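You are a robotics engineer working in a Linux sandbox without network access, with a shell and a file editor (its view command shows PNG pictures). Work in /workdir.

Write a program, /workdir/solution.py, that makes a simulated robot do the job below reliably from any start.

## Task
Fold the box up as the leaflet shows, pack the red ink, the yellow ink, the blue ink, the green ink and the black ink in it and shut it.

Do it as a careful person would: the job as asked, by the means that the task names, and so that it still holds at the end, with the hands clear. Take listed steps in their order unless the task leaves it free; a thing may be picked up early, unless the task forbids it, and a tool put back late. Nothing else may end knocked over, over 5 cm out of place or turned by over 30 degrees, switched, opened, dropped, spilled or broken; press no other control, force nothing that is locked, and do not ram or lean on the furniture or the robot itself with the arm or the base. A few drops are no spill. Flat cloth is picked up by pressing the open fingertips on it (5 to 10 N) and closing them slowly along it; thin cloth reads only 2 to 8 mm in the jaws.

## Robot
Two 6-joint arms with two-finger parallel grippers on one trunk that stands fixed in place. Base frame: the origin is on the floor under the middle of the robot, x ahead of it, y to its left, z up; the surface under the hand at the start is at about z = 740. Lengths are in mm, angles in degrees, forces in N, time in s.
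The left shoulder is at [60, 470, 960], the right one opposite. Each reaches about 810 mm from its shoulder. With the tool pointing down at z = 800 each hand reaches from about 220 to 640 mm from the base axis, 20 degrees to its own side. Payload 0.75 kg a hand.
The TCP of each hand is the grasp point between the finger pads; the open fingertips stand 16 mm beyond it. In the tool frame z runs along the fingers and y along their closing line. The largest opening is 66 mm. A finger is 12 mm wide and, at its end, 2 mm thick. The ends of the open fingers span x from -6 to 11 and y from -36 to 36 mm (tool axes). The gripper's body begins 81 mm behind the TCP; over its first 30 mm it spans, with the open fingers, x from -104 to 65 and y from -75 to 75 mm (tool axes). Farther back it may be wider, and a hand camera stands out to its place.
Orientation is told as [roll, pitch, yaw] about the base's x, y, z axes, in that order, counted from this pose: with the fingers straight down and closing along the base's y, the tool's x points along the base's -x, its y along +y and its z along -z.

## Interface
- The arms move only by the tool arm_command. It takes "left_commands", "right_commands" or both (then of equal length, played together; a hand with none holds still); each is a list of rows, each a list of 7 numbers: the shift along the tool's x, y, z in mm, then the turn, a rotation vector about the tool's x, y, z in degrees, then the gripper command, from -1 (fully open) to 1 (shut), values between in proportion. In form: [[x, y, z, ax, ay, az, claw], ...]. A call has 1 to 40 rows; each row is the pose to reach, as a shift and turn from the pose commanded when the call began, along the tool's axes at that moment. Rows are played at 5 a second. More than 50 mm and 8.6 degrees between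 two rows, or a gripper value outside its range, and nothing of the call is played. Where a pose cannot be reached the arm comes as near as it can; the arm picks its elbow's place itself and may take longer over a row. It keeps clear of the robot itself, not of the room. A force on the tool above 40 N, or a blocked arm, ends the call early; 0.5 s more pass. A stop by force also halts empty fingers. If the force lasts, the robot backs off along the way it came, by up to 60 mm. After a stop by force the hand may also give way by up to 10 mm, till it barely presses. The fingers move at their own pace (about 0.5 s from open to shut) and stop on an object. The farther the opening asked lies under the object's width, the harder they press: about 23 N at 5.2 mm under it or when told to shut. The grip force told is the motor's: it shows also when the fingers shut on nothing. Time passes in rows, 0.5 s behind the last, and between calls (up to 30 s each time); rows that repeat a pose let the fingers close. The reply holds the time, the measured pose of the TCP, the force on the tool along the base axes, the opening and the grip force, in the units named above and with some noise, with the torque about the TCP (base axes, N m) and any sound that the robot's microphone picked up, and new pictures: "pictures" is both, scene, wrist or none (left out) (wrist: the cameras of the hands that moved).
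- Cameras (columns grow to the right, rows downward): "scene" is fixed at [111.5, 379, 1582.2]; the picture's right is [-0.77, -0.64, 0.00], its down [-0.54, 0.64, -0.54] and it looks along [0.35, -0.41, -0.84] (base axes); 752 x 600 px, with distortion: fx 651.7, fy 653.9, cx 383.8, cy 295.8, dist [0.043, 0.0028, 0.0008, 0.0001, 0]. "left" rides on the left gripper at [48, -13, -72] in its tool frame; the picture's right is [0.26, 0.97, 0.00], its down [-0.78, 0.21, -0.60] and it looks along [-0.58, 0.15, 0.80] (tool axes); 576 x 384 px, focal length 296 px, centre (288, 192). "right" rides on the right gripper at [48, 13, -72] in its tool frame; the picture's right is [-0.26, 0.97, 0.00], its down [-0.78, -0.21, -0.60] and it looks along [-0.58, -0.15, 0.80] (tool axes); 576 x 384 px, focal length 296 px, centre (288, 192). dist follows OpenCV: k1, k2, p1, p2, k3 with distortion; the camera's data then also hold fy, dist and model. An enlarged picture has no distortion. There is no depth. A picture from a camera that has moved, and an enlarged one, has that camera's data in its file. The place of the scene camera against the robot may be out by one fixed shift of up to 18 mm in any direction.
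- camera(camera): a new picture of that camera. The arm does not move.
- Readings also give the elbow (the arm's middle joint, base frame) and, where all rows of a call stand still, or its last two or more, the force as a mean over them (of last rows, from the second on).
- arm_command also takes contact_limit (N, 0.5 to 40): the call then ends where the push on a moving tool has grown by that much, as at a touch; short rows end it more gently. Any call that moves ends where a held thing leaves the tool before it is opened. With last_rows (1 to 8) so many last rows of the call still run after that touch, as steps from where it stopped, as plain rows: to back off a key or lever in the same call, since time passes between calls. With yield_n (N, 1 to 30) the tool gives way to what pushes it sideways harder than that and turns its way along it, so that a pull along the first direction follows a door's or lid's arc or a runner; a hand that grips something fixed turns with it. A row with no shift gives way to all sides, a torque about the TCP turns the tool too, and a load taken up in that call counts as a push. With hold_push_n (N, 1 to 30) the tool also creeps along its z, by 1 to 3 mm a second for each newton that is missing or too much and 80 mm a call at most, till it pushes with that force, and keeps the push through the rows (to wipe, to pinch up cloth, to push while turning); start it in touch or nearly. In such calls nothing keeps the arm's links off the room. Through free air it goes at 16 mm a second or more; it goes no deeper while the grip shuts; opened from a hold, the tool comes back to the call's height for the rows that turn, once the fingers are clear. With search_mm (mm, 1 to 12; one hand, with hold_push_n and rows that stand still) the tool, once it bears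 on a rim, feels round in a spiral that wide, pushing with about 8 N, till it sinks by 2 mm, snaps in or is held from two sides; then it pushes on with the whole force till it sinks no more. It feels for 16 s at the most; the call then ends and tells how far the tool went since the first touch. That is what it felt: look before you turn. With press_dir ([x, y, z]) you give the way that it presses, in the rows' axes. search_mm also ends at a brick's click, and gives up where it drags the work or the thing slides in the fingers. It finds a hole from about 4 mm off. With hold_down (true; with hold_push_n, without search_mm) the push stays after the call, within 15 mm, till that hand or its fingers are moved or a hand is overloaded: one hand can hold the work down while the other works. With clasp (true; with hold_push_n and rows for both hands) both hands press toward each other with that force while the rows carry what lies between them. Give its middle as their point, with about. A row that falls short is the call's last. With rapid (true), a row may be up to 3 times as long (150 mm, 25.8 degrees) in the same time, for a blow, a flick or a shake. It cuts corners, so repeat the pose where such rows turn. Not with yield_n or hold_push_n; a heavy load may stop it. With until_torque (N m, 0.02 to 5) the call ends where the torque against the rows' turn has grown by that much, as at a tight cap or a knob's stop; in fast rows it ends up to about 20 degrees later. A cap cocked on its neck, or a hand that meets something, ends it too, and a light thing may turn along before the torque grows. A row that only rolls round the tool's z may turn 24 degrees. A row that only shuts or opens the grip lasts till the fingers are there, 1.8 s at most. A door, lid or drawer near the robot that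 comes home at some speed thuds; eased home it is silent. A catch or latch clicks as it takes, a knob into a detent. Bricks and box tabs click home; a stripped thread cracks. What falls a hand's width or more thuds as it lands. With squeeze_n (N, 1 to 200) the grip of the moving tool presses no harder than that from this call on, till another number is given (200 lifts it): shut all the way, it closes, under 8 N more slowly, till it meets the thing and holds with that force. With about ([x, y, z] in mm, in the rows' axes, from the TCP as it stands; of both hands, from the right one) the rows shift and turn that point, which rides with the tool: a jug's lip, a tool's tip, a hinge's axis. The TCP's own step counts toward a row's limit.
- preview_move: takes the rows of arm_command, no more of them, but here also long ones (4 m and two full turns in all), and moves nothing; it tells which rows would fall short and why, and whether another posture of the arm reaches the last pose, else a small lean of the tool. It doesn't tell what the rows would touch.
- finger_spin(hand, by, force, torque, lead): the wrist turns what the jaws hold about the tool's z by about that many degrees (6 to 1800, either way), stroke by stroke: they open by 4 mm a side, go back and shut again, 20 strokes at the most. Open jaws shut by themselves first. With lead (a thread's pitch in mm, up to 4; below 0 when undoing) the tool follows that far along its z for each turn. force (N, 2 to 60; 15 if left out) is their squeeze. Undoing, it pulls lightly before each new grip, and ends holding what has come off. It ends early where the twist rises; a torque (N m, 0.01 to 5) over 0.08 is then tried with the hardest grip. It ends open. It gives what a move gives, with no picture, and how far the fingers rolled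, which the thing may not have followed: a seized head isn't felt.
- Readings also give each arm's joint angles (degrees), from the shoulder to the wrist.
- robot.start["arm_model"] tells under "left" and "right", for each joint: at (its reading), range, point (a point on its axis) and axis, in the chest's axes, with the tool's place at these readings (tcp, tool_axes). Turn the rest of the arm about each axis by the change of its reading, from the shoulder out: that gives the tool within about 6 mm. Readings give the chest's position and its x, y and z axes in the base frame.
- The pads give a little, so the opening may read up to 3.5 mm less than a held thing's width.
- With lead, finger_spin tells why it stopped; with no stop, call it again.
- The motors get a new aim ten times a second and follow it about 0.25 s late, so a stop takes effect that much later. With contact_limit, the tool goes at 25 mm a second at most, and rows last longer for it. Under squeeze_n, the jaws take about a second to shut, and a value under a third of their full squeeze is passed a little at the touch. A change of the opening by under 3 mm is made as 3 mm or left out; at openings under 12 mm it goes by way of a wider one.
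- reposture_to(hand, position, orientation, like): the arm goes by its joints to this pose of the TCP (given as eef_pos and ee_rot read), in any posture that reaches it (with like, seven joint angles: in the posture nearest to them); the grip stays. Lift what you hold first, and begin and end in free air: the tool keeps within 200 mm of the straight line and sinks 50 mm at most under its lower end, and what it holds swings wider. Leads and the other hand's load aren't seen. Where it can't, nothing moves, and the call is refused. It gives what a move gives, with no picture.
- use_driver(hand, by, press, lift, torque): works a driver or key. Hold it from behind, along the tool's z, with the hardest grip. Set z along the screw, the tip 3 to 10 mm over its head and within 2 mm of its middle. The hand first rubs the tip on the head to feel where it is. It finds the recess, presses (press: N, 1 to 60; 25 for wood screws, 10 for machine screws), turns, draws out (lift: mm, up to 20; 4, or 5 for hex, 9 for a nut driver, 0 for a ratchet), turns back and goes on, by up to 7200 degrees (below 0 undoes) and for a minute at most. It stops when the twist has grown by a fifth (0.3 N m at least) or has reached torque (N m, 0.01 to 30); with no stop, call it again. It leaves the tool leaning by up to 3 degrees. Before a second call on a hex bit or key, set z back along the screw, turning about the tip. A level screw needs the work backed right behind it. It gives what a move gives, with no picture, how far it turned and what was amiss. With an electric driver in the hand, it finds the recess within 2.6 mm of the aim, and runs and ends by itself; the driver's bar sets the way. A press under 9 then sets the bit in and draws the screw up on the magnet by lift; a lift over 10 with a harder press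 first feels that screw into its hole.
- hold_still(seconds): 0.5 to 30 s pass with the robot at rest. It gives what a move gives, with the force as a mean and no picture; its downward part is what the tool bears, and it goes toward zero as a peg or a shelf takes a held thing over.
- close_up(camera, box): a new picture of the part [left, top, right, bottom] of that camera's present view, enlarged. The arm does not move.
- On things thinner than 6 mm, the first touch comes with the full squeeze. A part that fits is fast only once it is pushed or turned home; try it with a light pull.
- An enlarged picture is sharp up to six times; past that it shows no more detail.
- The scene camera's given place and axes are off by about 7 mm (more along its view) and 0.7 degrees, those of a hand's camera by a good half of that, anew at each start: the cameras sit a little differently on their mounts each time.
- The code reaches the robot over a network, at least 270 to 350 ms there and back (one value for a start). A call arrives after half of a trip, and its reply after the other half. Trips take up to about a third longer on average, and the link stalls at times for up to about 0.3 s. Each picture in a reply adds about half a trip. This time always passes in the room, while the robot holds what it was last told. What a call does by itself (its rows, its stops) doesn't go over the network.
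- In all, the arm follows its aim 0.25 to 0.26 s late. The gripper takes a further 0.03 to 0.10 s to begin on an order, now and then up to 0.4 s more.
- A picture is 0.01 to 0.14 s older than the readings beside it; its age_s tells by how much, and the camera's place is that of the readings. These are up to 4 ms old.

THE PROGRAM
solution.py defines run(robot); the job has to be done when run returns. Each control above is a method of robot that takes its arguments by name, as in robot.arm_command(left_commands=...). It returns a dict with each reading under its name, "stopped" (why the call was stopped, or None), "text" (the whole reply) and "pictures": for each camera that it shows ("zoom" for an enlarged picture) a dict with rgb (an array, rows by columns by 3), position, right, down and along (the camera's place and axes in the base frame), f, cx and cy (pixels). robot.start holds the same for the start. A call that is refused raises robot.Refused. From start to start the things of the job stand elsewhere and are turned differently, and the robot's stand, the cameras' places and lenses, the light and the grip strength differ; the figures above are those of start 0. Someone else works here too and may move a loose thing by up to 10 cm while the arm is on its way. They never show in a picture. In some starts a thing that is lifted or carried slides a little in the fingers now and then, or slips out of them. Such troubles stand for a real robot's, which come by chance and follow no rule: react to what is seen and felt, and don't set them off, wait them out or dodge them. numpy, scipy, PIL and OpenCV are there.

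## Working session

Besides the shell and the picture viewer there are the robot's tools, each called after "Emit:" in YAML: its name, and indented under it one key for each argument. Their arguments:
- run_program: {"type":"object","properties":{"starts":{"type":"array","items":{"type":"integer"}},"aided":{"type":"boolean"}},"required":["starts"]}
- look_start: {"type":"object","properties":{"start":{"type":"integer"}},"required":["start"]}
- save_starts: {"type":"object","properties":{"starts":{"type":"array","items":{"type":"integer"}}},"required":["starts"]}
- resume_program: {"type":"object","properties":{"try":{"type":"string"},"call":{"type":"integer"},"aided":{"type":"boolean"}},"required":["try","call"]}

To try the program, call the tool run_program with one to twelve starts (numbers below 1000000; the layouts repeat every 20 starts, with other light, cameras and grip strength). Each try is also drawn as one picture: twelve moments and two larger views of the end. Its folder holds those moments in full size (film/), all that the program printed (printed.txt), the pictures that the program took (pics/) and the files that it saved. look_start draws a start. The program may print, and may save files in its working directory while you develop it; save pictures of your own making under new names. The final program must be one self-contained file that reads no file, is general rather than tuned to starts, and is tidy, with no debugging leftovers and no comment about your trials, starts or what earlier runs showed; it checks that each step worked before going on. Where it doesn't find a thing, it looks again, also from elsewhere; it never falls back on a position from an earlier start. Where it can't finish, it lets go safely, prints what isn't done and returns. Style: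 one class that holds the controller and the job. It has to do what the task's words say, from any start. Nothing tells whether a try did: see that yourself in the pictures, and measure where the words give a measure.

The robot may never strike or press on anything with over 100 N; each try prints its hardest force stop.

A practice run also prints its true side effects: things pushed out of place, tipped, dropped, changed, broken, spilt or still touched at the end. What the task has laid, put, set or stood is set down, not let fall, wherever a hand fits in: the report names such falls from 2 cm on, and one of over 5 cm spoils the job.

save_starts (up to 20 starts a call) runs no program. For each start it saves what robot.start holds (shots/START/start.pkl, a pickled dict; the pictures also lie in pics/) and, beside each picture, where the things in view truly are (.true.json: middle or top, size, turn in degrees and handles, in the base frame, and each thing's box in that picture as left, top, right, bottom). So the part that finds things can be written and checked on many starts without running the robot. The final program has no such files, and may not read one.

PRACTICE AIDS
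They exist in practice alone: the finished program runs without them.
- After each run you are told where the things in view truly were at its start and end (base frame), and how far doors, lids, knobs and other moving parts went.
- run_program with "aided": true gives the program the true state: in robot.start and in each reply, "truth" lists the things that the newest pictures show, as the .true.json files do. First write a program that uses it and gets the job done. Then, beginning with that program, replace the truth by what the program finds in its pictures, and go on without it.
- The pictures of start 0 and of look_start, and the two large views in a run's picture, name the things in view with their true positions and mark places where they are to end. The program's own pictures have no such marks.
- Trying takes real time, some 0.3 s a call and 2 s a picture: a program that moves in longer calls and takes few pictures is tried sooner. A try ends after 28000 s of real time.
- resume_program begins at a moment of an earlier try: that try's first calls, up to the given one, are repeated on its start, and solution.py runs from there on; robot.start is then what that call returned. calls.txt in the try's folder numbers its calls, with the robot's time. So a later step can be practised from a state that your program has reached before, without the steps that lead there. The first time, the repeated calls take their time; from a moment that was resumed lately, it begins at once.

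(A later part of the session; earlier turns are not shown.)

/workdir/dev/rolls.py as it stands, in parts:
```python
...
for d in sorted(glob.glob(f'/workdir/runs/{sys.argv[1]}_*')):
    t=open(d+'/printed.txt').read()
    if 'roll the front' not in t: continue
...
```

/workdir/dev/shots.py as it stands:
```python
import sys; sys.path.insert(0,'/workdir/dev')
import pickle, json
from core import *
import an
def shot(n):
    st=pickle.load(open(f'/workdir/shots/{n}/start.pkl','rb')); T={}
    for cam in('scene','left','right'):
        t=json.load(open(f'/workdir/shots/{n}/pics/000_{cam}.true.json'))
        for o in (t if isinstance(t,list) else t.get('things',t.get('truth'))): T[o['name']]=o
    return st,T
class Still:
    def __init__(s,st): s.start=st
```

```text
truly, at the start (base frame, mm): box middle [419.0, -255.0, 741.0], turned 160.0 degrees; red ink middle [440.0, 166.0, 750.0], turned 45.0 degrees; box inside top [419.0, -256.0, 743.0], turned 160.0 degrees; yellow ink middle [312.0, 152.0, 750.0], turned -12.0 degrees; blue ink middle [446.0, 59.0, 750.0], turned 54.0 degrees; green ink middle [593.0, 135.0, 750.0], turned 21.0 degrees; black ink middle [333.0, 57.0, 750.0], turned 27.0 degrees; box right front ear middle [345.0, -123.0, 741.0], turned to -0.0 degrees (shut 90.0, open 0.0); box front wall middle [453.0, -165.0, 741.0], turned to -0.0 degrees (shut 90.0, open 0.0); box right side middle [311.0, -214.0, 741.0], turned to 0.0 degrees (shut 90.0, open 0.0); box wall top middle [462.0, -139.0, 741.0], turned to -0.0 degrees (shut 90.0, open 0.0); box inner wall middle [471.0, -114.0, 741.0], turned to -0.0 degrees (shut 90.0, open 0.0); box right back ear middle [278.0, -304.0, 741.0], turned to 0.0 degrees (shut 90.0, open 0.0); box back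 wall middle [386.0, -344.0, 741.0], turned to -0.0 degrees (shut 90.0, open 0.0); box left front ear middle [561.0, -203.0, 741.0], turned to -0.0 degrees (shut 90.0, open 0.0); box left side middle [528.0, -295.0, 741.0], turned to 0.0 degrees (shut 90.0, open 0.0)
truly, at the end (base frame, mm): box middle [371.0, -75.0, 741.0], turned -179.0 degrees; box inside top [371.0, -77.0, 743.0], turned -179.0 degrees; box back wall middle [372.0, -148.0, 766.0], turned to 87.5 degrees (shut 90.0, open 0.0); box right back ear middle [307.0, -144.0, 766.0], turned to 89.5 degrees (shut 90.0, open 0.0); box lid middle [371.0, -82.0, 787.0], turned to 94.7 degrees (shut 90.0, open 0.0); box right lid wing middle [283.0, -81.0, 769.0], turned to 87.8 degrees (shut 90.0, open 0.0); box right side middle [279.0, -76.0, 766.0], turned to 89.6 degrees (shut 90.0, open 0.0); box left lid wing middle [458.0, -79.0, 769.0], turned to 88.0 degrees (shut 90.0, open 0.0)
truly, parts that move: box right front ear turns from 90 (shut) to 0 (open) degrees: -0 at the start, -1.4 to 139.2 on the way, 89.6 at the end; box front wall turns from 90 (shut) to 0 (open) degrees: -0 at the start, -0.2 to 90.5 on the way, 89.5 at the end; box right side turns from 90 (shut) to 0 (open) degrees: 0 at the start, 0 to 135 on the way, 89.6 at the end; box wall top turns from 90 (shut) to 0 (open) degrees: -0 at the start, -0.3 to 97.5 on the way, 81.4 at the end; box inner wall turns from 90 (shut) to 0 (open) degrees: -0 at the start, -0 to 108.6 on the way, 97.6 at the end; box right back ear turns from 90 (shut) to 0 (open) degrees: 0 at the start, -1.4 to 142.1 on the way, 89.5 at the end; box back wall turns from 90 (shut) to 0 (open) degrees: -0 at the start, -0.7 to 90.5 on the way, 87.5 at the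 end; box left front ear turns from 90 (shut) to 0 (open) degrees: -0 at the start, -3.4 to 144.4 on the way, 89.6 at the end
 left 8.2 [437.3 165.4 746.6] [ 323.4 -106.9  749.6] [ 0.3 -0.2 -0.9]
   588 inks red[439 165]e1 green[594 134]e3
   590 took [ -72 -243    6] F [ 4 -4  4]  d(-1 0 -0) op41/21
   601 inks red[ 323 -110]e1
   604 VISION q0.85 (366 -80 180)  e(-0 -0 0) fbe-84 | 
   604 packed red 2.198153234672476
== 604 t1155 pack the yellow ink
   604 carry yellow left 7.6 [309.8 153.4 746.6] [ 408.8 -107.8  749.6] [ 0.1 -0.5 -0.9]
   609 inks yellow[311 152]e1 black[332  56]e1
   611 took [  54 -230    7] F [ 2 -2  4]  d(0 0 -0) op41/21
   622 inks yellow[ 408 -108]e1
   625 VISION q0.92 (366 -78 180)  e(-0 -1 0) fbe-84 | 
   625 packed yellow 1.4487944265388644
== 625 t1192 pack the blue ink
   625 carry blue left 8.2 [444.6  58.8 746.6] [324.1 -52.4 749.6] [ 0.1 -0.1 -1. ]
   630 inks blue[445  58]e1
   632 took [ -80 -137    5] F [ 2 -3  6]  d(0 1 -0) op41/21
   643 inks red[ 322 -109]e1 blue[324 -52]e0
   646 VISION q0.87 (367 -79 180)  e(-0 -0 0) fbe-84 | 
   646 packed blue 1.2594834425015282
== 646 t1224 pack the green ink
   646 carry green left -0.5 [593.9 133.8 746.6] [408.7 -53.  749.6] [ 0.3 -0.2 -0.9]
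   651 inks green[592 134]e1
   653 took [-223 -213    4] F [14 -9  3]  d(0 0 -0) op41/21
   664 inks yellow[ 410 -105]e2 green[409 -59]e1
   667 VISION q0.92 (368 -75 181)  e(0 -0 0) fbe-84 | 
   667 packed green 10.135620391773797
== 667 t1258 pack the black ink
   667 carry black right 0.9 [331.8  55.7 746.6] [364.9 -76.6 749.6] [ 0.1  0.2 -1. ]
   673 inks black[333  58]e2
   675 took [  34 -134    5] F [-1  0  5]  d(-0 0 -0) op41/21
   686 inks red[ 326 -106]e2 yellow[ 410 -104]e1 green[410 -58]e1 black[366 -77]e1
   689 VISION q0.94 (368 -75 181)  e(0 -1 0) fbe-84 | 
   689 packed black 1.679347881773922
== 689 t1300 shut the lid
   699 VISION q0.91 (368 -75 181)  e(0 -1 0) fbe-84 | 
   702 up [ 0 86 97] F [7 5 2] bw=88 lid=6 d(-0 2 -0) op60/0
   703 ajar [ 2 52 51] F [6 6 6] iw=98 lid=61 fbe=90 d(-0 2 -0) op64/1
   707 VISION q0.81 (368 -77 181)  e(0 0 -0) fbe-90 | nbe=90
   708 at flap [  0 -74  98] F [ 7 -8  3]  d(-0 -0 0) op50/0
   709 bent [  0 -52  76] F [  6 -10   4] lid=64 flap=119 d(-0 -0 0) op50/0
   710 tuck 70 [ -1 -52  70] F [-1 -2  3]  d(-0 -0 0) op50/0
   711 tuck 79 [ -1 -55  55] F [-2 -1  3] lid=79 flap=116 d(-0 -0 0) op50/0
   712 off [  -2 -103   86] F [-6  6 -6] flap=92 d(-0 -1 0) op50/0
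   713 down [ 2 51 28] F [ 6  3 10] lid=94 nW=88 flap=86 d(-0 -1 0) op64/2
   721 VISION q0.89 (368 -75 181) lid:97 e(1 -1 -0) fbe-90 | 
END t1388 733

start 98: the program ran to its end; ended at 1355 s after 699 calls; force stops 0; side effects: none; picture: runs/060_start98/film.png
truly, at the start (base frame, mm): box middle [467.0, -172.0, 741.0], turned -176.0 degrees; red ink middle [310.0, 20.0, 750.0], turned 36.0 degrees; box inside top [467.0, -174.0, 743.0], turned -176.0 degrees; yellow ink middle [587.0, 37.0, 750.0], turned -153.0 degrees; blue ink middle [462.0, 80.0, 750.0], turned -41.0 degrees; green ink middle [410.0, 166.0, 750.0], turned 78.0 degrees; black ink middle [319.0, 94.0, 750.0], turned 93.0 degrees; box right side middle [352.0, -180.0, 741.0], turned to 0.0 degrees (shut 90.0, open 0.0); box right front ear middle [346.0, -82.0, 741.0], turned to -0.0 degrees (shut 90.0, open 0.0); box right back ear middle [358.0, -275.0, 741.0], turned to 0.0 degrees (shut 90.0, open 0.0); box front wall middle [461.0, -77.0, 741.0], turned to -0.0 degrees (shut 90.0, open 0.0); box wall top middle [459.0, -49.0, 741.0], turned to -0.0 degrees (shut 90.0, open 0.0); box inner wall middle [458.0, -22.0, 741.0], turned to 0.0 degrees (shut 90.0, open 0.0); box back wall middle [474.0, -268.0, 741.0], turned to -0.0 degrees (shut 90.0, open 0.0); box right lid wing middle [375.0, -368.0, 741.0], turned to 0.0 degrees (shut 90.0, open 0.0); box left side middle [583.0, -165.0, 741.0], turned to 0.0 degrees (shut 90.0, open 0.0)
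truly, at the end (base frame, mm): box middle [368.0, -76.0, 741.0], turned -179.0 degrees; box inside top [368.0, -78.0, 743.0], turned -179.0 degrees; box back wall middle [369.0, -148.0, 766.0], turned to 87.5 degrees (shut 90.0, open 0.0); box right back ear middle [304.0, -145.0, 766.0], turned to 89.6 degrees (shut 90.0, open 0.0); box left back ear middle [434.0, -143.0, 766.0], turned to 89.6 degrees (shut 90.0, open 0.0); box lid middle [368.0, -83.0, 787.0], turned to 95.0 degrees (shut 90.0, open 0.0); box right lid wing middle [280.0, -82.0, 768.0], turned to 87.8 degrees (shut 90.0, open 0.0); box right side middle [276.0, -78.0, 766.0], turned to 89.6 degrees (shut 90.0, open 0.0); box left lid wing middle [455.0, -79.0, 768.0], turned to 88.3 degrees (shut 90.0, open 0.0); box left side middle [459.0, -74.0, 766.0], turned to 89.7 degrees (shut 90.0, open 0.0)
truly, parts that move: box right side turns from 90 (shut) to 0 (open) degrees: 0 at the start, 0 to 129.1 on the way, 89.6 at the end; box right front ear turns from 90 (shut) to 0 (open) degrees: -0 at the start, -0 to 141.4 on the way, 89.6 at the end; box right back ear turns from 90 (shut) to 0 (open) degrees: 0 at the start, 0 to 142.4 on the way, 89.6 at the end; box front wall turns from 90 (shut) to 0 (open) degrees: -0 at the start, -0.2 to 90.5 on the way, 89.5 at the end; box wall top turns from 90 (shut) to 0 (open) degrees: -0 at the start, -0.6 to 85.4 on the way, 80.3 at the end; box inner wall turns from 90 (shut) to 0 (open) degrees: 0 at the start, -0.7 to 108.3 on the way, 98.7 at the end; box back wall turns from 90 (shut) to 0 (open) degrees: -0 at the start, -0.7 to 90.5 on the way, 87.5 at the end; box right lid wing turns from 90 (shut) to 0 (open) degrees: 0 at the start,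 -0.1 to 144.3 on the way, 87.8 at the end
0 -1) bw+32 | flap=70
== 540 t1075 pack the red ink
   550 see q0.87 (366 -80 180)  e(-0 0 -1)  | bw=27
   550 carry red left 8.2 [382.7  55.7 746.9] [ 323.6 -108.5  749.9] [ 0.2 -0.3 -0.9]
   554 inks red[383  55]e3
   556 took [ -19 -135    5] F [ 5 -5  2]  d(0 -0 1) op41/33
   567 inks red[ 322 -109]e1
   570 see q0.86 (366 -79 180)  e(-0 -0 -1)  | 
   570 packed red 1.991887236945513
== 570 t1124 pack the yellow ink
   570 carry yellow left 7.8 [587.3  30.9 746.9] [ 408.1 -107.4  749.9] [ 0.4 -0.3 -0.9]
   575 inks yellow[589  29]e4
   577 took [-225 -105    6] F [ 13 -11   2]  d(0 0 1) op40/33
   588 inks yellow[ 409 -109]e2
   591 see q0.99 (366 -80 180)  e(-1 0 -1)  | 
   591 packed yellow 1.0218896338807455
== 591 t1157 pack the blue ink
   591 carry blue left 8.8 [463.9  75.3 746.9] [323.5 -54.1 749.9] [ 0.1 -0.1 -1. ]
   596 inks blue[464  74]e4
   598 took [-102 -151    7] F [-4  3  7]  d(1 -0 1) op41/33
   609 inks red[ 322 -109]e1 blue[324 -53]e2
   612 see q0.92 (366 -79 180)  e(-0 -1 -1)  | 
   612 packed blue 0.5514973917397268
== 612 t1190 pack the green ink
   612 carry green left 0.9 [411.2 161.8 746.9] [407.7 -52.3 749.9] [ 0.3 -0.2 -0.9]
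   617 inks green[413 161]e5
   619 took [ -51 -241    6] F [ 4 -2  2]  d(0 1 1) op40/33
   630 inks yellow[ 408 -110]e1 blue[323 -54]e1 green[407 -53]e1
   633 see q0.95 (366 -80 180)  e(-0 0 -1)  | 
   633 packed green 0.8308380720238446
== 633 t1223 pack the black ink
   633 carry black right 3.7 [319.8  90.7 746.9] [366.7 -81.  749.9] [ 0.1  0.2 -1. ]
   639 inks black[321  91]e5
   641 took [  42 -172    5] F [-1 -4  6]  d(0 -0 1) op40/33
   652 inks yellow[ 409 -109]e2 green[409 -52]e3 black[367 -80]e3
   655 see q0.95 (366 -80 180)  e(-1 1 -1)  | 
   655 packed black 1.0930645951021383
== 655 t1265 shut the lid
   665 see q0.94 (366 -80 180)  e(-1 0 -1)  | 
   668 up [-1 83 99] F [6 5 4] bw=90 lid=6 d(1 3 1) op60/0
   669 ajar [-2 50 53] F [5 5 8] lid=62 fbe=90 d(1 3 1) op63/2
   673 see q0.90 (366 -83 181)  e(-1 0 -0)  | nbe=90
   674 at flap [ -1 -73  96] F [ 5 -7  4]  d(1 -0 0) op50/0
   675 bent [ -2 -52  74] F [  5 -10   4] flap=122 d(1 -0 0) op50/0
   676 tuck 70 [ -1 -52  68] F [ 1 -3  3] lid=68 d(0 -0 0) op50/0
   677 tuck 79 [  0 -55  57] F [-1  0  3] bw=86 flap=117 lid=78 d(0 -0 0) op50/0
   678 off [  -1 -103   88] F [-6  7 -6] flap=92 d(0 -0 0) op50/0
   679 down [-1 50 29] F [ 3  4 10] flap=87 lid=93 d(0 -0 0) op63/2
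   687 see q0.92 (366 -82 180) lid:93 e(0 0 -1)  | 
END t1355 699
```

```bash
cd /workdir/dev; grep -H "Trying\|heard: thud\|Stopped\|stopped" /workdir/runs/060_*/printed.txt | sed 's/.*060_start//; s/\/printed.txt//' | cut -c1-150; echo; /workdir/pr 60_84 | grep -v "inks" | sed -n '/near side up/,/^== 5[0-9][0-9]/p' | cut -c1-170 | head -130
```

```text
81:Trying to pack the red ink: the red ink was missed
81:   ! 549 ['stopped in row 11 (left hand): the held thing left the tool; the commanded pose is now the measured one']
81:Trying to pack the yellow ink: stopped in row 11 (left hand): the held thing left the tool; the commanded pose is now the measured one
83:   ! 606 ['stopped in row 6 (left hand): the held thing left the tool; the commanded pose is now the measured one']
83:Trying to pack the green ink: stopped in row 6 (left hand): the held thing left the tool; the commanded pose is now the measured one
84:   ! 429 ['stopped in row 7 (left hand): the force on the tool passed its limit at 40 N (the readings are from after the ']
84:Trying to roll the front wall in till it clicks: the left hand has not arrived
84:   ! 526 ['stopped in row 5 (left hand): the force on the tool passed its limit at 40 N (the readings are from after the ']
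84:   ! 533 ['stopped in row 1 (left hand): the force on the tool passed its limit at 40 N (the readings are from after the ']
84:   ! 540 ['stopped in row 1 (left hand): the force on the tool passed its limit at 40 N (the readings are from after the ']
84:   ! 547 ['stopped in row 1 (left hand): the force on the tool passed its limit at 40 N (the readings are from after the ']
84:Trying to roll the front wall in till it clicks: the left hand has not arrived
84:   ! 614 ['stopped in row 5 (left hand): the force on the tool passed its limit at 40 N (the readings are from after the ']
84:   ! 621 ['stopped in row 1 (left hand): the force on the tool passed its limit at 40 N (the readings are from after the ']
84:   ! 628 ['stopped in row 1 (left hand): the force on the tool passed its limit at 40 N (the readings are from after the ']
84:   ! 635 ['stopped in row 1 (left hand): the force on the tool passed its limit at 40 N (the readings are from after the ']
84:Trying to roll the front wall in till it clicks: the left hand has not arrived
84:Stopped: could not roll the front wall in till it clicks. Not done: roll the front wall in till it clicks; raise the back wall; fold the near wing 
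96:   ! 505 ['stopped in row 6 (left hand): the force on the tool passed its limit at 40 N (the readings are from after the ']
96:   ! 514 ['stopped in row 1 (left hand): the force on the tool passed its limit at 41 N (the readings are from after the ']
96:Trying to raise the back wall: the left hand has not arrived
96:Stopped: could not raise the back wall. Not done: raise the back wall; fold the near wing in; fold the far wing in; fold the flap; pack the red ink
99:Trying to stand the far side up: the box does not slide to its place

== 114 t228 stand the near side up
   120 see q0.88 (415 -180 178)  e(0 0 1)  | 
   126 see q0.93 (415 -180 178)  e(0 -0 1)  | 
   127 down [57  0  2] F [ 3  0 11]  d(-0 0 -1) 
   128 in [49  1  2] F [16  9  3]  d(-1 0 0) 
   129 pried [38 -1 25] F [ 1  1 -7] ns=3 d(-2 0 0) 
   131 popped [58 -2  4] F [-2 -1  4]  d(-2 0 0) 
   132 under [49 -1  3] F [11  6  6]  d(-2 0 0) 
   133 top [-2 -3 18] F [14  4 12] ns=105 d(-11 -1 4) 
   139 see q0.92 (427 -179 183) ns:69 e(0 -1 1)  | ns=69
== 139 t294 fold the near back ear in
   148 see q0.90 (427 -179 183)  e(0 -0 1)  | 
   156 see q0.90 (426 -179 183)  e(1 -0 1)  | 
   158 ear [76 22 21] F [2 2 4] nbe=140 d(-1 0 -1) op34/1
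   164 see q0.89 (426 -179 183) nbe:82 ns:67 e(1 -0 1)  | nbe=83
== 164 t343 fold the near front ear in
   170 see q0.92 (428 -179 183)  e(-1 -1 1)  | 
   172 ear [ 75 -23  20] F [-7 -9 -5] ns=64 nfe=140 d(1 1 -1) op34/0
   178 see q0.99 (427 -180 183) nfe:82 ns:64 e(0 -0 1)  | nfe=83
== 178 t376 straighten the near side
   182 nudged [60  1 44] F [10  7  4] ns=92 d(-0 0 -1) 
   187 see q0.95 (427 -179 183) ns:69 e(0 -1 1)  | ns=70
== 187 t393 straighten the near side
   191 nudged [59  0 44] F [8 7 3] ns=92 d(-0 1 -1) 
   196 see q0.96 (427 -180 183) ns:69 e(0 -1 1)  | ns=70
== 196 t407 fold the far front ear in
   206 see q0.93 (427 -180 183)  e(0 -0 1)  | 
   215 see q0.90 (427 -179 183)  e(0 -1 1)  | 
   229 see q0.95 (364 -203 181)  e(1 0 0)  | 
   237 see q0.93 (364 -202 181)  e(1 0 0)  | 
   245 see q0.94 (365 -203 181)  e(-0 1 0)  | 
   247 ear [-78 -22  23] F [ 7  3 -2] fs=66 ffe=141 d(0 -1 -0) op34/0
   253 see q0.91 (365 -203 181) ffe:84 fs:69 e(-0 1 0)  | fs=69 ffe=84
== 253 t507 fold the far back ear in
   259 see q0.89 (364 -203 181)  e(1 0 0)  | 
   261 ear [-75  23  22] F [11  7  2] fbe=140 d(-1 -0 -0) op34/0
   267 see q0.95 (364 -203 181) fbe:83 fs:68 e(1 1 0)  | fbe=84
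== 267 t540 straighten the far side
   271 nudged [-59   0  42] F [-13  -8  -4] fs=92 d(-1 -1 -0) 
   276 see q0.94 (363 -202 181) fs:82 e(2 0 0)  | fs=82
== 276 t557 raise the front wall
   286 see q0.94 (364 -203 181)  e(1 0 0)  | 
   295 see q0.92 (364 -202 181)  e(1 0 0)  | 
   309 see q0.96 (349 -189 181)  e(1 -0 1)  | 
   316 see q0.97 (350 -189 181)  e(0 0 1)  | 
   325 see q0.96 (350 -189 181)  e(0 -0 1)  | 
   326 down [111   1   1] F [ 1 -1 10]  d(-0 0 -1) 
   327 in [101   2   1] F [14  5  3]  d(-0 0 -1) 
   328 pried [77  6 63] F [16  8  1]  d(-0 0 -1) 
   330 popped [108   1   2] F [-3 -2  3]  d(-0 -1 -1) 
   331 under [100   2   1] F [24 11  7]  d(-0 -1 -1) 
   332 top [ 2  4 88] F [17 10  0]  d(-0 0 -1) 
   338 see q0.98 (349 -190 180) fw:0 e(1 0 0)  | 
== 338 t670 raise the front wall
   345 see q0.97 (350 -189 180)  e(0 0 0)  | 
   346 down [111   0   1] F [ 7  3 10]  d(-0 -0 -0) 
   347 in [101   0   1] F [17  6  3]  d(-0 -0 -0) 
   348 pried [77  5 61] F [14  7  1]  d(-0 -0 -0) 
   350 popped [109   0   2] F [-5 -2  3]  d(-0 -0 -0) 
   351 under [101   0   1] F [23 11  6]  d(-0 -0 -0) 
   352 top [ 2  5 88] F [16 10  1] wt=5 d(-1 -0 -1) 
   358 see q0.97 (350 -190 180) fw:2 e(1 1 1)  | iw=3
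== 358 t712 raise the front wall
   365 see q0.96 (350 -190 180)  e(0 0 1)  | 
   366 down [112   3   1] F [12  6 11]  d(-0 -0 -1) 
   367 in [99  3  1] F [21 10  3]  d(-0 -0 -1) 
   368 pried [77  6 61] F [15  8  2] fw=3 d(-0 -0 -1) 
   370 popped [108   1   2] F [-2  0  3]  d(-0 -0 -1) 
   371 under [95  4  2] F [14  8  4]  d(-0 -0 -1) 
   372 top [ 2  2 87] F [18 10  1] fw=79 wt=14 iw=10 ffe=87 d(-0 -0 -1) 
   378 see q0.89 (350 -190 180) fw:45 e(0 1 1)  | fw=45 wt=8 iw=6 ffe=84
== 378 t754 crease the front wall's top
   390 see q0.93 (341 -99 181)  e(0 0 1)  | fw=40
   398 see q0.93 (340 -97 181)  e(2 -0 1)  | 
   400 bent [ 50 -89  58] F [  5 -15   7] fw=66 wt=46 iw=16 d(-2 -1 -1) op16/0
   405 see q0.91 (341 -96 181) wt:33 e(1 -0 1) wt+6 | fw=45 wt=27 iw=6
== 407 t813 roll the front wall in till it clicks
   416 see q0.88 (341 -97 181)  e(1 1 1)  | 
   425 see q0.90 (341 -96 181)  e(1 0 1)  | 
   427 rolled [ 47 -61  50] F [  9 -15  26] ns=82 fw=92 nfe=120 wt=45 iw=48 d(-1 -0 -1) op40/0
   ! 429 ['stopped in row 7 (left hand): the force on the tool passed its limit at 40 N (the readings are from after the ']
   433 pinched [ 47 -68  28] F [ 2 -8  1] ns=88 nfe=90 wt=58 iw=121 ffe=90 d(-1 6 0) op8/23
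   435 wiped 10 [ 47 -68  24] F [ 6 -8 24]  d(-1 6 -1) op8/22
   437 wiped 16 [ 48 -69  24] F [ 2 -2 26] wt=61 d(-2 7 -1) op8/22
   439 wiped 22 [ 48 -69  21] F [ 1  2 28]  d(-2 7 -1) op8/22
   443 pinched [ 48 -68  30] F [ 2 -5  0] wt=58 d(-2 8 0) op8/23
   445 wiped 10 [ 47 -69  27] F [ 1  2 25]  d(-2 8 0) op8/23
   447 wiped 16 [ 47 -69  26] F [ 2  0 27] wt=61 d(-2 8 0) op8/23
   449 wiped 22 [ 47 -69  24] F [ 2  2 28]  d(-2 8 0) op8/23
   453 pinched [ 50 -67  31] F [ 3 -7  0] wt=58 d(-3 8 -1) op8/22
   455 wiped 10 [ 49 -68  26] F [ 2  4 25] wt=60 d(-3 9 -1) op8/22
   457 wiped 16 [ 49 -69  26] F [ 3 -2 26]  d(-3 9 -1) op8/22
   459 wiped 22 [ 49 -69  23] F [ 0  4 27]  d(-3 9 -1) op8/22
   471 VISION q0.68 (342 -104 180) fw:67 wt:52 iw:8 e(2 1 0) fw+15 wt+18 iw-61 ffe-40 | ns=72 fw=52 nfe=83 wt=34 iw=69
== 471 t916 roll the front wall in till it clicks
   478 VISION q0.83 (343 -104 180)  e(1 1 0) wt+31 iw-50 ffe-34 | ffe=84
Trying to roll the front wall in till it clicks: the left hand has not arrived
== 486 t948 find the box again
   504 VISION q0.85 (343 -104 180) fw:45 wt:70 iw:23 ns:72 nfe:92 nbe:82 fs:82 ffe:84 fbe:82 e(1 0 0) fw-6 nfe+9 wt+37 iw-47 | 
== 506 t983 roll the front wall in till it clicks
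```

```bash
cd /workdir/dev; /workdir/pr 60_96 | grep -v "inks" | sed -n '/near side up/,/^== 593/p' | cut -c1-170 | head -150
```

```text
== 188 t362 stand the near side up
   194 see q0.84 (416 -180 182)  e(1 0 1)  | 
   200 see q0.89 (416 -180 182)  e(1 1 1)  | 
   201 down [56 -1  2] F [ 0 -2  4]  d(-1 -1 -1) 
   202 in [49  1  2] F [15  7  0]  d(-2 -2 0) 
   203 pried [37 -1 27] F [ 2  1 -7]  d(-3 -2 0) 
   205 popped [59 -1  4] F [-2  0  5]  d(-3 -2 0) 
   206 under [44  1  5] F [6 5 4]  d(-3 -3 0) 
   207 top [-19   5  15] F [6 5 4]  d(-3 -3 0) 
   213 see q0.92 (417 -177 183) ns:0 e(0 0 1)  | 
== 213 t430 stand the near side up
   220 see q0.86 (423 -175 181)  e(1 -0 0)  | 
   226 see q0.89 (423 -175 181)  e(1 0 0)  | 
   227 down [58  1  1] F [ 4  3 11]  d(-1 -0 -0) 
   228 in [49  1  1] F [16  7  2]  d(-2 -0 -0) 
   229 pried [44  2 21] F [ 2  1 -9] ns=11 d(-3 -1 -0) 
   231 popped [58  0  4] F [-3 -2  4] ns=5 d(-3 -0 -0) 
   232 under [48  1  3] F [13  6  4]  d(-3 -0 -0) 
   233 top [-5  0 17] F [13  4 11] ns=116 d(-12 -3 3) 
   239 see q0.91 (434 -172 185) ns:74 e(0 0 1)  | ns=75
== 239 t495 fold the near back ear in
   248 see q0.88 (437 -171 184)  e(-0 -0 0)  | 
   256 see q0.88 (437 -171 184)  e(-0 -0 0)  | 
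   258 ear [76 22 21] F [1 2 4] ns=69 nbe=142 d(0 0 -0) op34/1
   264 see q0.91 (436 -171 184) nbe:83 ns:67 e(0 -1 0)  | nbe=84
== 264 t546 fold the near front ear in
   270 see q0.90 (437 -171 184)  e(0 -1 0)  | 
   272 ear [ 76 -22  18] F [-7 -9 -5] nfe=143 d(-0 1 -0) op34/0
   278 see q0.92 (436 -170 184) nfe:84 ns:69 e(1 -1 0)  | nfe=85
== 278 t580 straighten the near side
   282 nudged [60 -2 44] F [10  8  1] ns=92 d(-1 1 -0) 
   287 see q0.93 (436 -171 184) ns:76 e(0 -1 0)  | ns=76
== 287 t597 straighten the near side
   291 nudged [60 -1 44] F [12  7  4] ns=92 d(-0 1 -0) 
   296 see q0.94 (437 -170 184) ns:76 e(1 -1 0)  | ns=76
== 296 t612 fold the far front ear in
   305 see q0.94 (437 -171 184)  e(1 -0 0)  | 
   314 see q0.91 (437 -170 184)  e(1 -1 0)  | 
   329 see q0.87 (364 -204 182)  e(1 0 1)  | 
   336 see q0.88 (365 -203 182)  e(-0 0 1)  | 
   344 see q0.90 (366 -203 182)  e(-2 0 1)  | 
   346 ear [-79 -22  23] F [ 1 -1 -2] ffe=145 fs=65 d(2 -0 -1) op34/0
   352 see q0.88 (365 -203 182) ffe:86 fs:69 e(-0 0 1)  | ffe=86 fs=69
== 352 t716 fold the far back ear in
   358 see q0.91 (365 -203 182)  e(-0 0 1)  | 
   360 ear [-76  21  22] F [10  7  3] fbe=138 d(0 -0 -1) op34/0
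   366 see q0.95 (365 -204 182) fbe:83 fs:69 e(1 0 1)  | fbe=82
== 366 t749 straighten the far side
   370 nudged [-60  -1  42] F [-15  -7  -4] fs=92 d(0 -0 -1) 
   375 see q0.92 (365 -204 182) fs:83 e(0 0 1)  | fs=83
== 375 t767 raise the front wall
   384 see q0.90 (364 -204 182)  e(0 1 1)  | 
   393 see q0.91 (365 -204 182)  e(0 0 1)  | 
   406 see q0.82 (350 -188 181)  e(0 1 1)  | 
   413 see q0.87 (350 -188 181)  e(-0 1 1)  | 
   422 see q0.86 (350 -188 181)  e(-1 1 1)  | 
   423 down [112   4   1] F [12  6 11]  d(1 -1 -1) 
   424 in [100   2   2] F [19  8  4]  d(1 -1 -1) 
   425 pried [76  7 64] F [14  9  0]  d(-0 -1 -1) 
   427 popped [109   5   1] F [5 4 8]  d(-0 -1 -1) 
   428 under [100   3   1] F [24 12  7]  d(-0 -1 -1) 
   429 top [ 0  6 88] F [16 10  0] wt=7 d(-0 -1 -1) 
   435 see q0.91 (350 -187 181) fw:2 e(0 1 1)  | iw=3
== 435 t878 raise the front wall
   442 see q0.87 (350 -187 181)  e(1 1 1)  | 
   443 down [112   5   2] F [ 9  4 15]  d(-1 -1 -1) 
   444 in [97  6  2] F [9 3 3]  d(-1 -1 -1) 
   445 pried [76  8 62] F [14  8  1]  d(-1 -1 -1) 
   447 popped [107   3   2] F [-3 -3  4]  d(-1 -1 -1) 
   448 under [95  5  2] F [16  9  2]  d(-1 -1 -1) 
   449 top [ 3  3 86] F [17  9  0] fw=76 wt=18 iw=12 d(-1 -1 -1) 
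   455 see q0.83 (350 -186 181) fw:44 e(0 1 1)  | fw=44 wt=10 iw=6
== 455 t921 crease the front wall's top
   466 see q0.82 (342 -106 181)  e(1 1 1)  | fw=39
   474 see q0.87 (342 -105 181)  e(1 1 1)  | 
   476 bent [ 50 -88  60] F [  6 -18  10] fw=61 wt=53 iw=16 d(-1 -1 -1) op15/0
   481 see q0.86 (342 -105 181) wt:34 e(0 0 0)  | fw=44 wt=31 iw=6
== 483 t979 roll the front wall in till it clicks
   492 see q0.77 (342 -105 181)  e(0 1 0)  | 
   501 see q0.78 (343 -104 181)  e(1 0 0)  | 
   503 rolled [ 48 -60  43] F [  7 -11  20] fw=90 wt=83 iw=19 nfe=110 ns=92 fs=89 d(-1 -1 -0) op40/2
   ! 505 ['stopped in row 6 (left hand): the force on the tool passed its limit at 40 N (the readings are from after the ']
   509 pinched [ 47 -65  35] F [ 3 -6 -1] iw=81 nfe=90 ns=89 ffe=90 d(-1 4 -1) op14/30
   511 wiped 10 [ 47 -65  30] F [-1  3 30] iw=84 d(-2 4 -1) op14/30
   513 wiped 16 [ 47 -64  30] F [-1  4 36] wt=80 d(-2 4 -1) op13/29
   ! 514 ['stopped in row 1 (left hand): the force on the tool passed its limit at 41 N (the readings are from after the ']
   518 pinched [ 48 -66  31] F [ 1 -4  1] wt=74 iw=96 d(-3 5 -1) op12/26
   520 wiped 10 [ 48 -66  30] F [ 4 -9 29] wt=71 iw=100 d(-3 6 -1) op11/25
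   522 wiped 16 [ 48 -66  29] F [ 2 -1 34]  d(-3 6 -1) op11/24
   524 wiped 22 [ 48 -66  28] F [  8 -13  33]  d(-3 6 -1) op11/23
   528 pinched [ 50 -66  34] F [ 2 -8 -2] iw=109 d(-3 7 -1) op9/17
   ! 529 ['heard: click, click']
   530 wiped 10 [ 48 -68  27] F [ 2 -2 19] wt=80 iw=100 d(-3 7 -0) op9/16
   540 see q0.76 (346 -112 181) fw:88 e(1 1 0)  | 
== 540 t1075 raise the back wall
Trying to raise the back wall: the left hand has not arrived
== 545 t1087 find the box again
   563 see q0.78 (346 -113 181) nbe:83 fbe:81 e(1 1 0)  | 
== 565 t1121 raise the back wall
   572 see q0.78 (346 -112 181)  e(0 1 0)  | 
   577 see q0.79 (345 -113 181)  e(1 0 1)  | 
   581 see q0.93 (364 -80 180)  e(2 1 1)  | 
   586 under [ -4 270  40] F [-7  0 -8]  d(-2 -7 -1) op0/23
   588 100 [  5  39 197] F [ 9  8 -2] bw=5 lid=14 flap=3 d(-5 -2 0) op0/24
   593 see q0.90 (367 -79 180) bw:9 e(1 1 0)  | 
== 593 t1178 raise the back wall
```

```bash
cd /workdir/dev; for r in 52 53 55 56 60; do /workdir/cmp $r 'stand the near side|near side further' ' top |ns:' 130; done | awk '{k=$1; if ($3=="top") {printf "\n%s", $0} else {for(i=1;i<=NF;i++) if ($i ~ /^ns:/) printf "  -> %s", $i}}'; echo; echo FAR;  for r in 56 60; do /workdir/cmp $r 'stand the far side|far side further' ' top |fs:' 130; done | awk '{k=$1; if ($3=="top") {printf "\n%s", $0} else {for(i=1;i<=NF;i++) if ($i ~ /^fs:/) printf "  -> %s", $i}}'; echo; python lg.py 60_84 120 136; python lg.py 60_96 226 236;  python lg.py 56_74 247 257
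```

```text
1: 168 top [-18   3  16] F [5 4 4]  d(-4 -1 2)   -> ns:1
1: 187 top [-10  -3  19] F [ 9  2 10] ns=132 d(-8 -3 5)   -> ns:80
10: 148 top [-8  0 18] F [12  5 10] ns=120 d(-10 -5 4)   -> ns:76
14: 188 top [-15  -1  18] F [13  5 15] nfe=-3 ns=137 nbe=-3 d(-5 -2 3)   -> ns:84
15: 182 top [-13   0  18] F [ 9  4 10] ns=133 d(-8 -4 4)   -> ns:80
16: 211 top [-25   0  34] F [7 5 3]  d(-1 2 -1)   -> ns:-1
16: 230 top [-23   1  39] F [7 6 2]  d(-2 0 -1)   -> ns:1
16: 249 top [-22   2  39] F [7 4 3]  d(-2 0 -1)   -> ns:1
16: 268 top [-22   3  39] F [7 6 3]  d(-1 0 -1)   -> ns:1
2: 217 top [-12  -3  18] F [ 8  3 10] ns=134 d(-8 -3 4)   -> ns:82
3: 192 top [-9  0 17] F [7 4 3]  d(-8 -3 5)   -> ns:1
3: 330 top [-10  -3  21] F [13  5 16] ns=137 nfe=-3 nbe=-3 d(-6 -3 5)   -> ns:83
4: 127 top [-7  1 17] F [11  5 11] ns=122 d(-9 -5 5)   -> ns:77
6: 126 top [-15  -1  17] F [ 9  4 11] ns=134 d(-7 -2 3)   -> ns:83
7: 191 top [-8 -3 18] F [ 9  4 10] ns=123 d(-9 -4 5)   -> ns:77
8: 158 top [-13   1  14] F [7 4 4]  d(-6 -2 4)   -> ns:2
8: 177 top [-11  -2  17] F [11  4  8] ns=132 d(-8 -3 4)   -> ns:81
9: 206 top [-18   2  15] F [6 4 3]  d(-4 -1 2)   -> ns:1
9: 225 top [-18   2  15] F [6 3 4]  d(-4 0 1)   -> ns:1
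9: 244 top [-18   3  15] F [6 3 4]  d(-4 0 1)   -> ns:1
9: 263 top [ 4 -5 12] F [16  1  6] ns=81 d(-12 -3 6)   -> ns:45
9: 408 top [-21   1  21] F [14  6 20] nfe=-12 ns=141 nbe=-11 d(-0 1 -0)   -> ns:88
21: 133 top [-13  -1  20] F [12  7 12] ns=130 nfe=-15 d(-7 -2 2)   -> ns:79
23: 149 top [-13  -1  20] F [12  6 14] ns=133 nfe=-15 d(-7 -2 3)   -> ns:81
24: 128 top [-12  -2  19] F [ 8  4 10] ns=134 d(-8 -1 2)   -> ns:82
25: 204 top [-11  -5  21] F [15  8 16] ns=127 nfe=-36 d(-7 0 3)   -> ns:80
27: 263 top [-12  -2  20] F [15  7 15] nfe=-24 ns=130 d(-7 -1 3)   -> ns:79
29: 243 top [-9 -2 19] F [11  2 10] ns=124 d(-11 -1 3)   -> ns:77
30: 150 top [-11   2  18] F [10  3  9] ns=129 d(-8 -3 2)   -> ns:80
33: 163 top [-10  -1  16] F [11  3  7] ns=132 d(-9 -3 4)   -> ns:81
35: 231 top [-14  -3  20] F [13  5 17] ns=132 nfe=-32 d(-6 -0 3)   -> ns:81
36: 171 top [-14   1  19] F [10  5 11] ns=135 d(-8 -2 2)   -> ns:82
37: 213 top [-11  -1  20] F [11  6 15] nfe=-15 ns=129 d(-7 -3 3)   -> ns:78
39: 273 top [-16   3  17] F [7 6 2]  d(-5 -2 3)   -> ns:-0
39: 293 top [-14  -1  21] F [10  5 13] nfe=-27 ns=134 d(-5 -1 3)   -> ns:81
41: 133 top [-12  -1  20] F [ 8  5 11] ns=129 d(-8 -2 3)   -> ns:81
43: 213 top [-10  -2  18] F [12  4  8] ns=134 d(-8 -2 4)   -> ns:82
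45: 170 top [-10  -3  18] F [ 9  3 10] ns=131 d(-9 -1 4)   -> ns:81
47: 232 top [-17   2  17] F [6 2 3]  d(-6 -1 1)   -> ns:2
47: 258 top [-13  -1  20] F [ 9  3 12] ns=135 d(-7 -2 3)   -> ns:82
49: 185 top [-8 -1 19] F [10  2  9] ns=123 d(-10 -2 3)   -> ns:77
52: 204 top [-13   0  19] F [11  5 11] ns=135 d(-7 -3 3)   -> ns:81
54: 262 top [-16  -1  20] F [13  8 15] nfe=-4 ns=137 nbe=-4 d(-5 -0 2)   -> ns:83
57: 259 top [-16  -3  20] F [11  5 12] ns=136 d(-4 -1 3)   -> ns:83
60: 133 top [-12  -2  20] F [ 9  4 12] ns=135 d(-8 -3 4)   -> ns:82
62: 185 top [-10  -2  18] F [8 2 9] ns=128 d(-9 -1 3)   -> ns:81
63: 181 top [-14  -1  19] F [13  6 12] ns=136 d(-6 -1 3)   -> ns:82
66: 129 top [-16   1  15] F [7 5 3]  d(-6 -0 2)   -> ns:0
66: 149 top [-17  -2  19] F [ 9  5 13] ns=135 d(-5 1 2)   -> ns:83
67: 170 top [-10  -2  19] F [8 3 9] ns=130 d(-10 -2 3)   -> ns:82
68: 154 top [-11  -1  20] F [ 9  4 10] ns=129 d(-8 -2 3)   -> ns:81
71: 128 top [-14  -2  18] F [10  5 10] ns=135 d(-6 -1 3)   -> ns:81
72: 180 top [-12   0  19] F [9 4 8] ns=131 d(-7 -2 2)   -> ns:81
74: 254 top [-18   0  20] F [15  9 16] nfe=-6 ns=139 nbe=-6 d(-3 -0 2)   -> ns:84
75: 185 top [-11  -2  18] F [10  4 10] ns=129 d(-9 -2 4)   -> ns:82
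77: 186 top [-11  -3  19] F [10  4  9] ns=128 d(-9 -3 4)   -> ns:82
78: 151 top [-7 -3 18] F [10  2  9] ns=125 d(-10 -1 4)   -> ns:78
81: 137 top [ 1 -3 15] F [14  4  9] ns=85 d(-13 -3 4)   -> ns:48
81: 157 top [-24   0  24] F [13  8 18] ns=141 nbe=-11 nfe=-11 d(1 1 -0)   -> ns:86
83: 188 top [-10  -3  18] F [ 9  4 10] ns=132 d(-8 -2 4)   -> ns:82
84: 133 top [-2 -3 18] F [14  4 12] ns=105 d(-11 -1 4)   -> ns:69
85: 172 top [-9 -3 18] F [9 4 9] ns=127 d(-10 -2 4)   -> ns:81
87: 172 top [-12  -3  20] F [ 8  2 10] ns=130 d(-8 -1 3)   -> ns:79
89: 154 top [-9 -2 19] F [9 3 8] ns=125 d(-12 -1 3)   -> ns:78
90: 156 top [-11  -2  18] F [10  3 10] ns=127 d(-9 -2 4)   -> ns:80
93: 170 top [-12  -2  18] F [ 8  4 10] ns=131 d(-8 -3 4)   -> ns:81
94: 223 top [-11  -2  17] F [ 9  4 10] ns=129 d(-8 -2 4)   -> ns:81
96: 207 top [-19   5  15] F [6 5 4]  d(-3 -3 0)   -> ns:0
96: 233 top [-5  0 17] F [13  4 11] ns=116 d(-12 -3 3)   -> ns:74
98: 153 top [-7 -2 19] F [11  2 10] ns=122 d(-10 -3 4)   -> ns:76
99: 428 top [-18   1  21] F [11  5 15] nfe=-5 ns=138 nbe=-5 d(-2 -0 1)   -> ns:84
FAR

60: 108 top [-23   2  26] F [10  5  7] fs=136 fbe=-3 ffe=-3 d(-0 1 -1)   -> fs:81
62: 160 top [-22   3  26] F [10  5  9] fs=137 fbe=-4 ffe=-4 d(1 1 -1)   -> fs:82
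63: 156 top [-22   1  26] F [12  6  5] ffe=-3 fs=136 fbe=-3 d(0 1 0)   -> fs:81
66: 104 top [-21   3  23] F [9 5 8] fs=137 ffe=-3 fbe=-3 d(1 1 -1)   -> fs:82
67: 144 top [-22   2  26] F [10  3  8] ffe=-4 fs=137 fbe=-4 d(0 -0 -1)   -> fs:82
68: 128 top [-22   2  25] F [12  4  6] ffe=-3 fs=136 fbe=-3 d(1 0 -1)   -> fs:81
71: 103 top [-21   2  25] F [10  5  6] ffe=-3 fs=136 fbe=-3 d(2 0 -1)   -> fs:81
72: 155 top [-21   3  24] F [11  4  8] ffe=-3 fs=136 fbe=-3 d(1 -0 -1)   -> fs:81
74: 188 top [-22   3  25] F [11  6  6] ffe=-3 fs=136 fbe=-2 d(1 0 -1)   -> fs:82
75: 160 top [-21   3  24] F [9 4 8] fs=136 fbe=-3 ffe=-3 d(1 1 -1)   -> fs:81
77: 161 top [-21   3  24] F [10  4  8] fbe=-3 fs=137 ffe=-3 d(2 0 -1)   -> fs:81
78: 126 top [-22   3  23] F [10  5  6] ffe=-3 fbe=-3 fs=136 d(1 3 -0)   -> fs:81
81: 110 top [-23   3  27] F [11  4  6] fs=137 fbe=-4 ffe=-4 d(1 -0 -1)   -> fs:81
83: 163 top [-23   1  26] F [11  5  6] ffe=-3 fs=136 fbe=-3 d(0 1 0)   -> fs:81
84: 108 top [-22   3  25] F [12  7  6] fs=136 fbe=-3 ffe=-3 d(0 -0 -1)   -> fs:81
85: 146 top [-22   1  24] F [12  5  6] fbe=-3 fs=136 ffe=-3 d(0 0 0)   -> fs:81
87: 146 top [-23   3  26] F [10  5  7] ffe=-4 fs=137 fbe=-4 d(1 -0 -1)   -> fs:81
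89: 129 top [-21   3  23] F [11  3  6] fs=136 ffe=-3 fbe=-3 d(0 1 -1)   -> fs:81
90: 130 top [-21   3  24] F [11  5  7] fbe=-3 ffe=-3 fs=136 d(1 0 -2)   -> fs:81
93: 145 top [-21   4  22] F [10  5  8] fs=137 fbe=-3 ffe=-3 d(2 2 -1)   -> fs:82
94: 197 top [-22   3  24] F [9 5 3] ffe=-2 fs=136 fbe=-2 d(-0 1 -1)   -> fs:80
96: 182 top [-21   2  25] F [13  6  5] ffe=-4 fs=137 fbe=-4 d(1 -1 -1)   -> fs:82
98: 128 top [-23   3  24] F [11  5  7] fs=137 fbe=-3 ffe=-3 d(1 2 -0)   -> fs:81
99: 362 top [-21   1  26] F [11  5  6] ffe=-3 fs=136 fbe=-3 d(1 -1 -0)   -> fs:81
121 arm_ | [-12 -57  7] aim[-22 -64  5] F[-8 7 27] op47/0 | [ 84 146 150] aim[ 85 145 150] F[-5 -2 -2] op66/0
122 arm_ | [-12 -57  7] aim[-22 -64  5] F[-6 5 27] op47/0 | [124 35 120] aim[123 34 120] F[5 6 1] op66/0
123 arm_ | [-12 -57  7] aim[-22 -64  5] F[-6 5 28] op47/0 | [122 31 60] aim[123 34 58] F[-1 -2 4] op66/0
124 hold | [-12 -57  7] aim[-22 -64  5] F[-5 4 27] op47/0 | [122 32 59] aim[123 34 58] F[-1 -2 4] op66/0
127 arm_ | [-12 -56  7] aim[-22 -63  5] F[-5 5 26] op47/0 | [117 32 10] aim[118 34  8] F[ 3 0 11] op66/0
128 arm_ | [-13 -57  7] aim[-22 -63  5] F[-5 2 28] op48/0 | [108 35 10] aim[108 34 10] F[16 9 3] op66/0
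129 arm_ | [-13 -57  7] aim[-22 -63  5] F[-4 0 28] op48/0 | [96 34 34] aim[103 34 31] F[ 1 1 -7] op66/0
130 hold | [-13 -57  7] aim[-22 -63  5] F[-4 1 27] op48/0 | [94 33 35] aim[103 34 31] F[ 1 0 -6] op66/0
131 arm_ | [-13 -57  7] aim[-22 -63  5] F[-5 3 27] op48/0 | [116 32 12] aim[117 34 11] F[-2 -1 4] op66/0
132 arm_ | [-13 -57  7] aim[-22 -63  5] F[-5 3 26] op48/1 | [107 34 11] aim[104 34 11] F[11 6 6] op66/1
133 arm_ | [-17 -60  7] aim[-22 -63  5] F[-6 0 27] op48/2 | [43 36 25] aim[34 34 30] F[14 5 12] op66/0
134 hold | [-17 -60  7] aim[-22 -63  5] F[-3 -0 29] op48/2 | [40 36 24] aim[34 34 30] F[7 4 6] op66/0
135 arm_ | [-17 -60  7] aim[-22 -63  5] F[-3 -3 28] op48/2 | [91 35 77] aim[91 34 78] F[ 0 1 -8] op66/0
136 arm_ | [-17 -60  7] aim[-22 -63  5] F[-4 -2 29] op48/1 | [ 92 33 128] aim[ 91 34 130] F[-0 0 -6] op66/0
227 arm_ | [-14 -55  6] aim[-28 -63  5] F[ 5 -4 28] op48/0 | [118 34  9] aim[118 34  8] F[ 4 3 11] op66/0
228 arm_ | [-15 -55  6] aim[-28 -63  5] F[ 3 -4 28] op48/0 | [108 34  9] aim[108 34  9] F[16 7 2] op66/1
229 arm_ | [-16 -56  6] aim[-28 -63  5] F[ 4 -4 31] op48/0 | [102 34 29] aim[103 34 30] F[ 2 1 -9] op66/0
230 hold | [-16 -56  6] aim[-28 -63  5] F[ 3 -4 29] op48/0 | [94 33 35] aim[103 34 30] F[ 0 -1 -6] op66/0
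231 arm_ | [-16 -56  6] aim[-28 -63  5] F[ 2 -3 28] op48/0 | [115 33 12] aim[117 34 10] F[-3 -2 4] op66/0
232 arm_ | [-16 -56  6] aim[-28 -63  5] F[ 1 -1 28] op48/0 | [106 34 11] aim[104 34 10] F[13 6 4] op66/1
233 arm_ | [-21 -59  6] aim[-28 -63  5] F[-0 -3 28] op49/2 | [41 35 24] aim[34 34 30] F[12 5 11] op66/1
234 hold | [-22 -59  6] aim[-28 -63  5] F[-2 -2 29] op49/1 | [39 35 23] aim[34 34 30] F[7 2 7] op66/1
235 arm_ | [-22 -59  6] aim[-28 -63  5] F[-2 -2 28] op49/1 | [91 32 77] aim[91 34 78] F[-1 0 -7] op66/0
236 arm_ | [-22 -59  6] aim[-28 -63  5] F[-1 -3 29] op49/2 | [ 92 33 128] aim[ 91 34 130] F[ 0 1 -7] op66/0
248 arm_ | [ -1 -53  7] aim[ -3 -53  5] F[-6 2 27] op48/0 | [119 35 10] aim[118 34  8] F[ 7 7 16] op66/1
249 arm_ | [ -1 -53  7] aim[ -3 -53  5] F[-6 -1 28] op48/0 | [109 35 10] aim[108 34 10] F[15 6 2] op66/1
250 arm_ | [ -2 -53  7] aim[ -3 -53  5] F[-6 0 28] op48/0 | [104 36 28] aim[103 34 30] F[14 4 -8] op66/1
251 hold | [ -2 -53  7] aim[ -3 -53  5] F[-6 -0 28] op48/0 | [103 36 29] aim[103 34 30] F[14 4 -6] op66/1
252 arm_ | [ -2 -53  7] aim[ -3 -53  5] F[-4 -2 30] op48/0 | [116 33 11] aim[117 34 11] F[-1 -1 3] op66/0
253 arm_ | [ -2 -53  7] aim[ -3 -53  5] F[-5 -1 28] op48/0 | [106 35 10] aim[104 34 11] F[12 7 3] op66/2
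254 arm_ | [ -3 -54  7] aim[ -3 -53  5] F[-4 -1 28] op48/0 | [39 36 27] aim[34 34 30] F[15 9 16] op66/1
255 hold | [ -3 -54  7] aim[ -3 -53  5] F[-6 -4 29] op48/0 | [37 36 26] aim[34 34 30] F[ 9 5 12] op66/1
256 arm_ | [ -2 -54  7] aim[ -3 -53  5] F[-3 -4 29] op48/0 | [92 35 78] aim[91 34 78] F[ 0 1 -6] op66/0
257 arm_ | [ -2 -54  7] aim[ -3 -53  5] F[-5 -5 30] op48/0 | [ 92 36 129] aim[ 91 34 130] F[ 1 3 -6] op66/0
```

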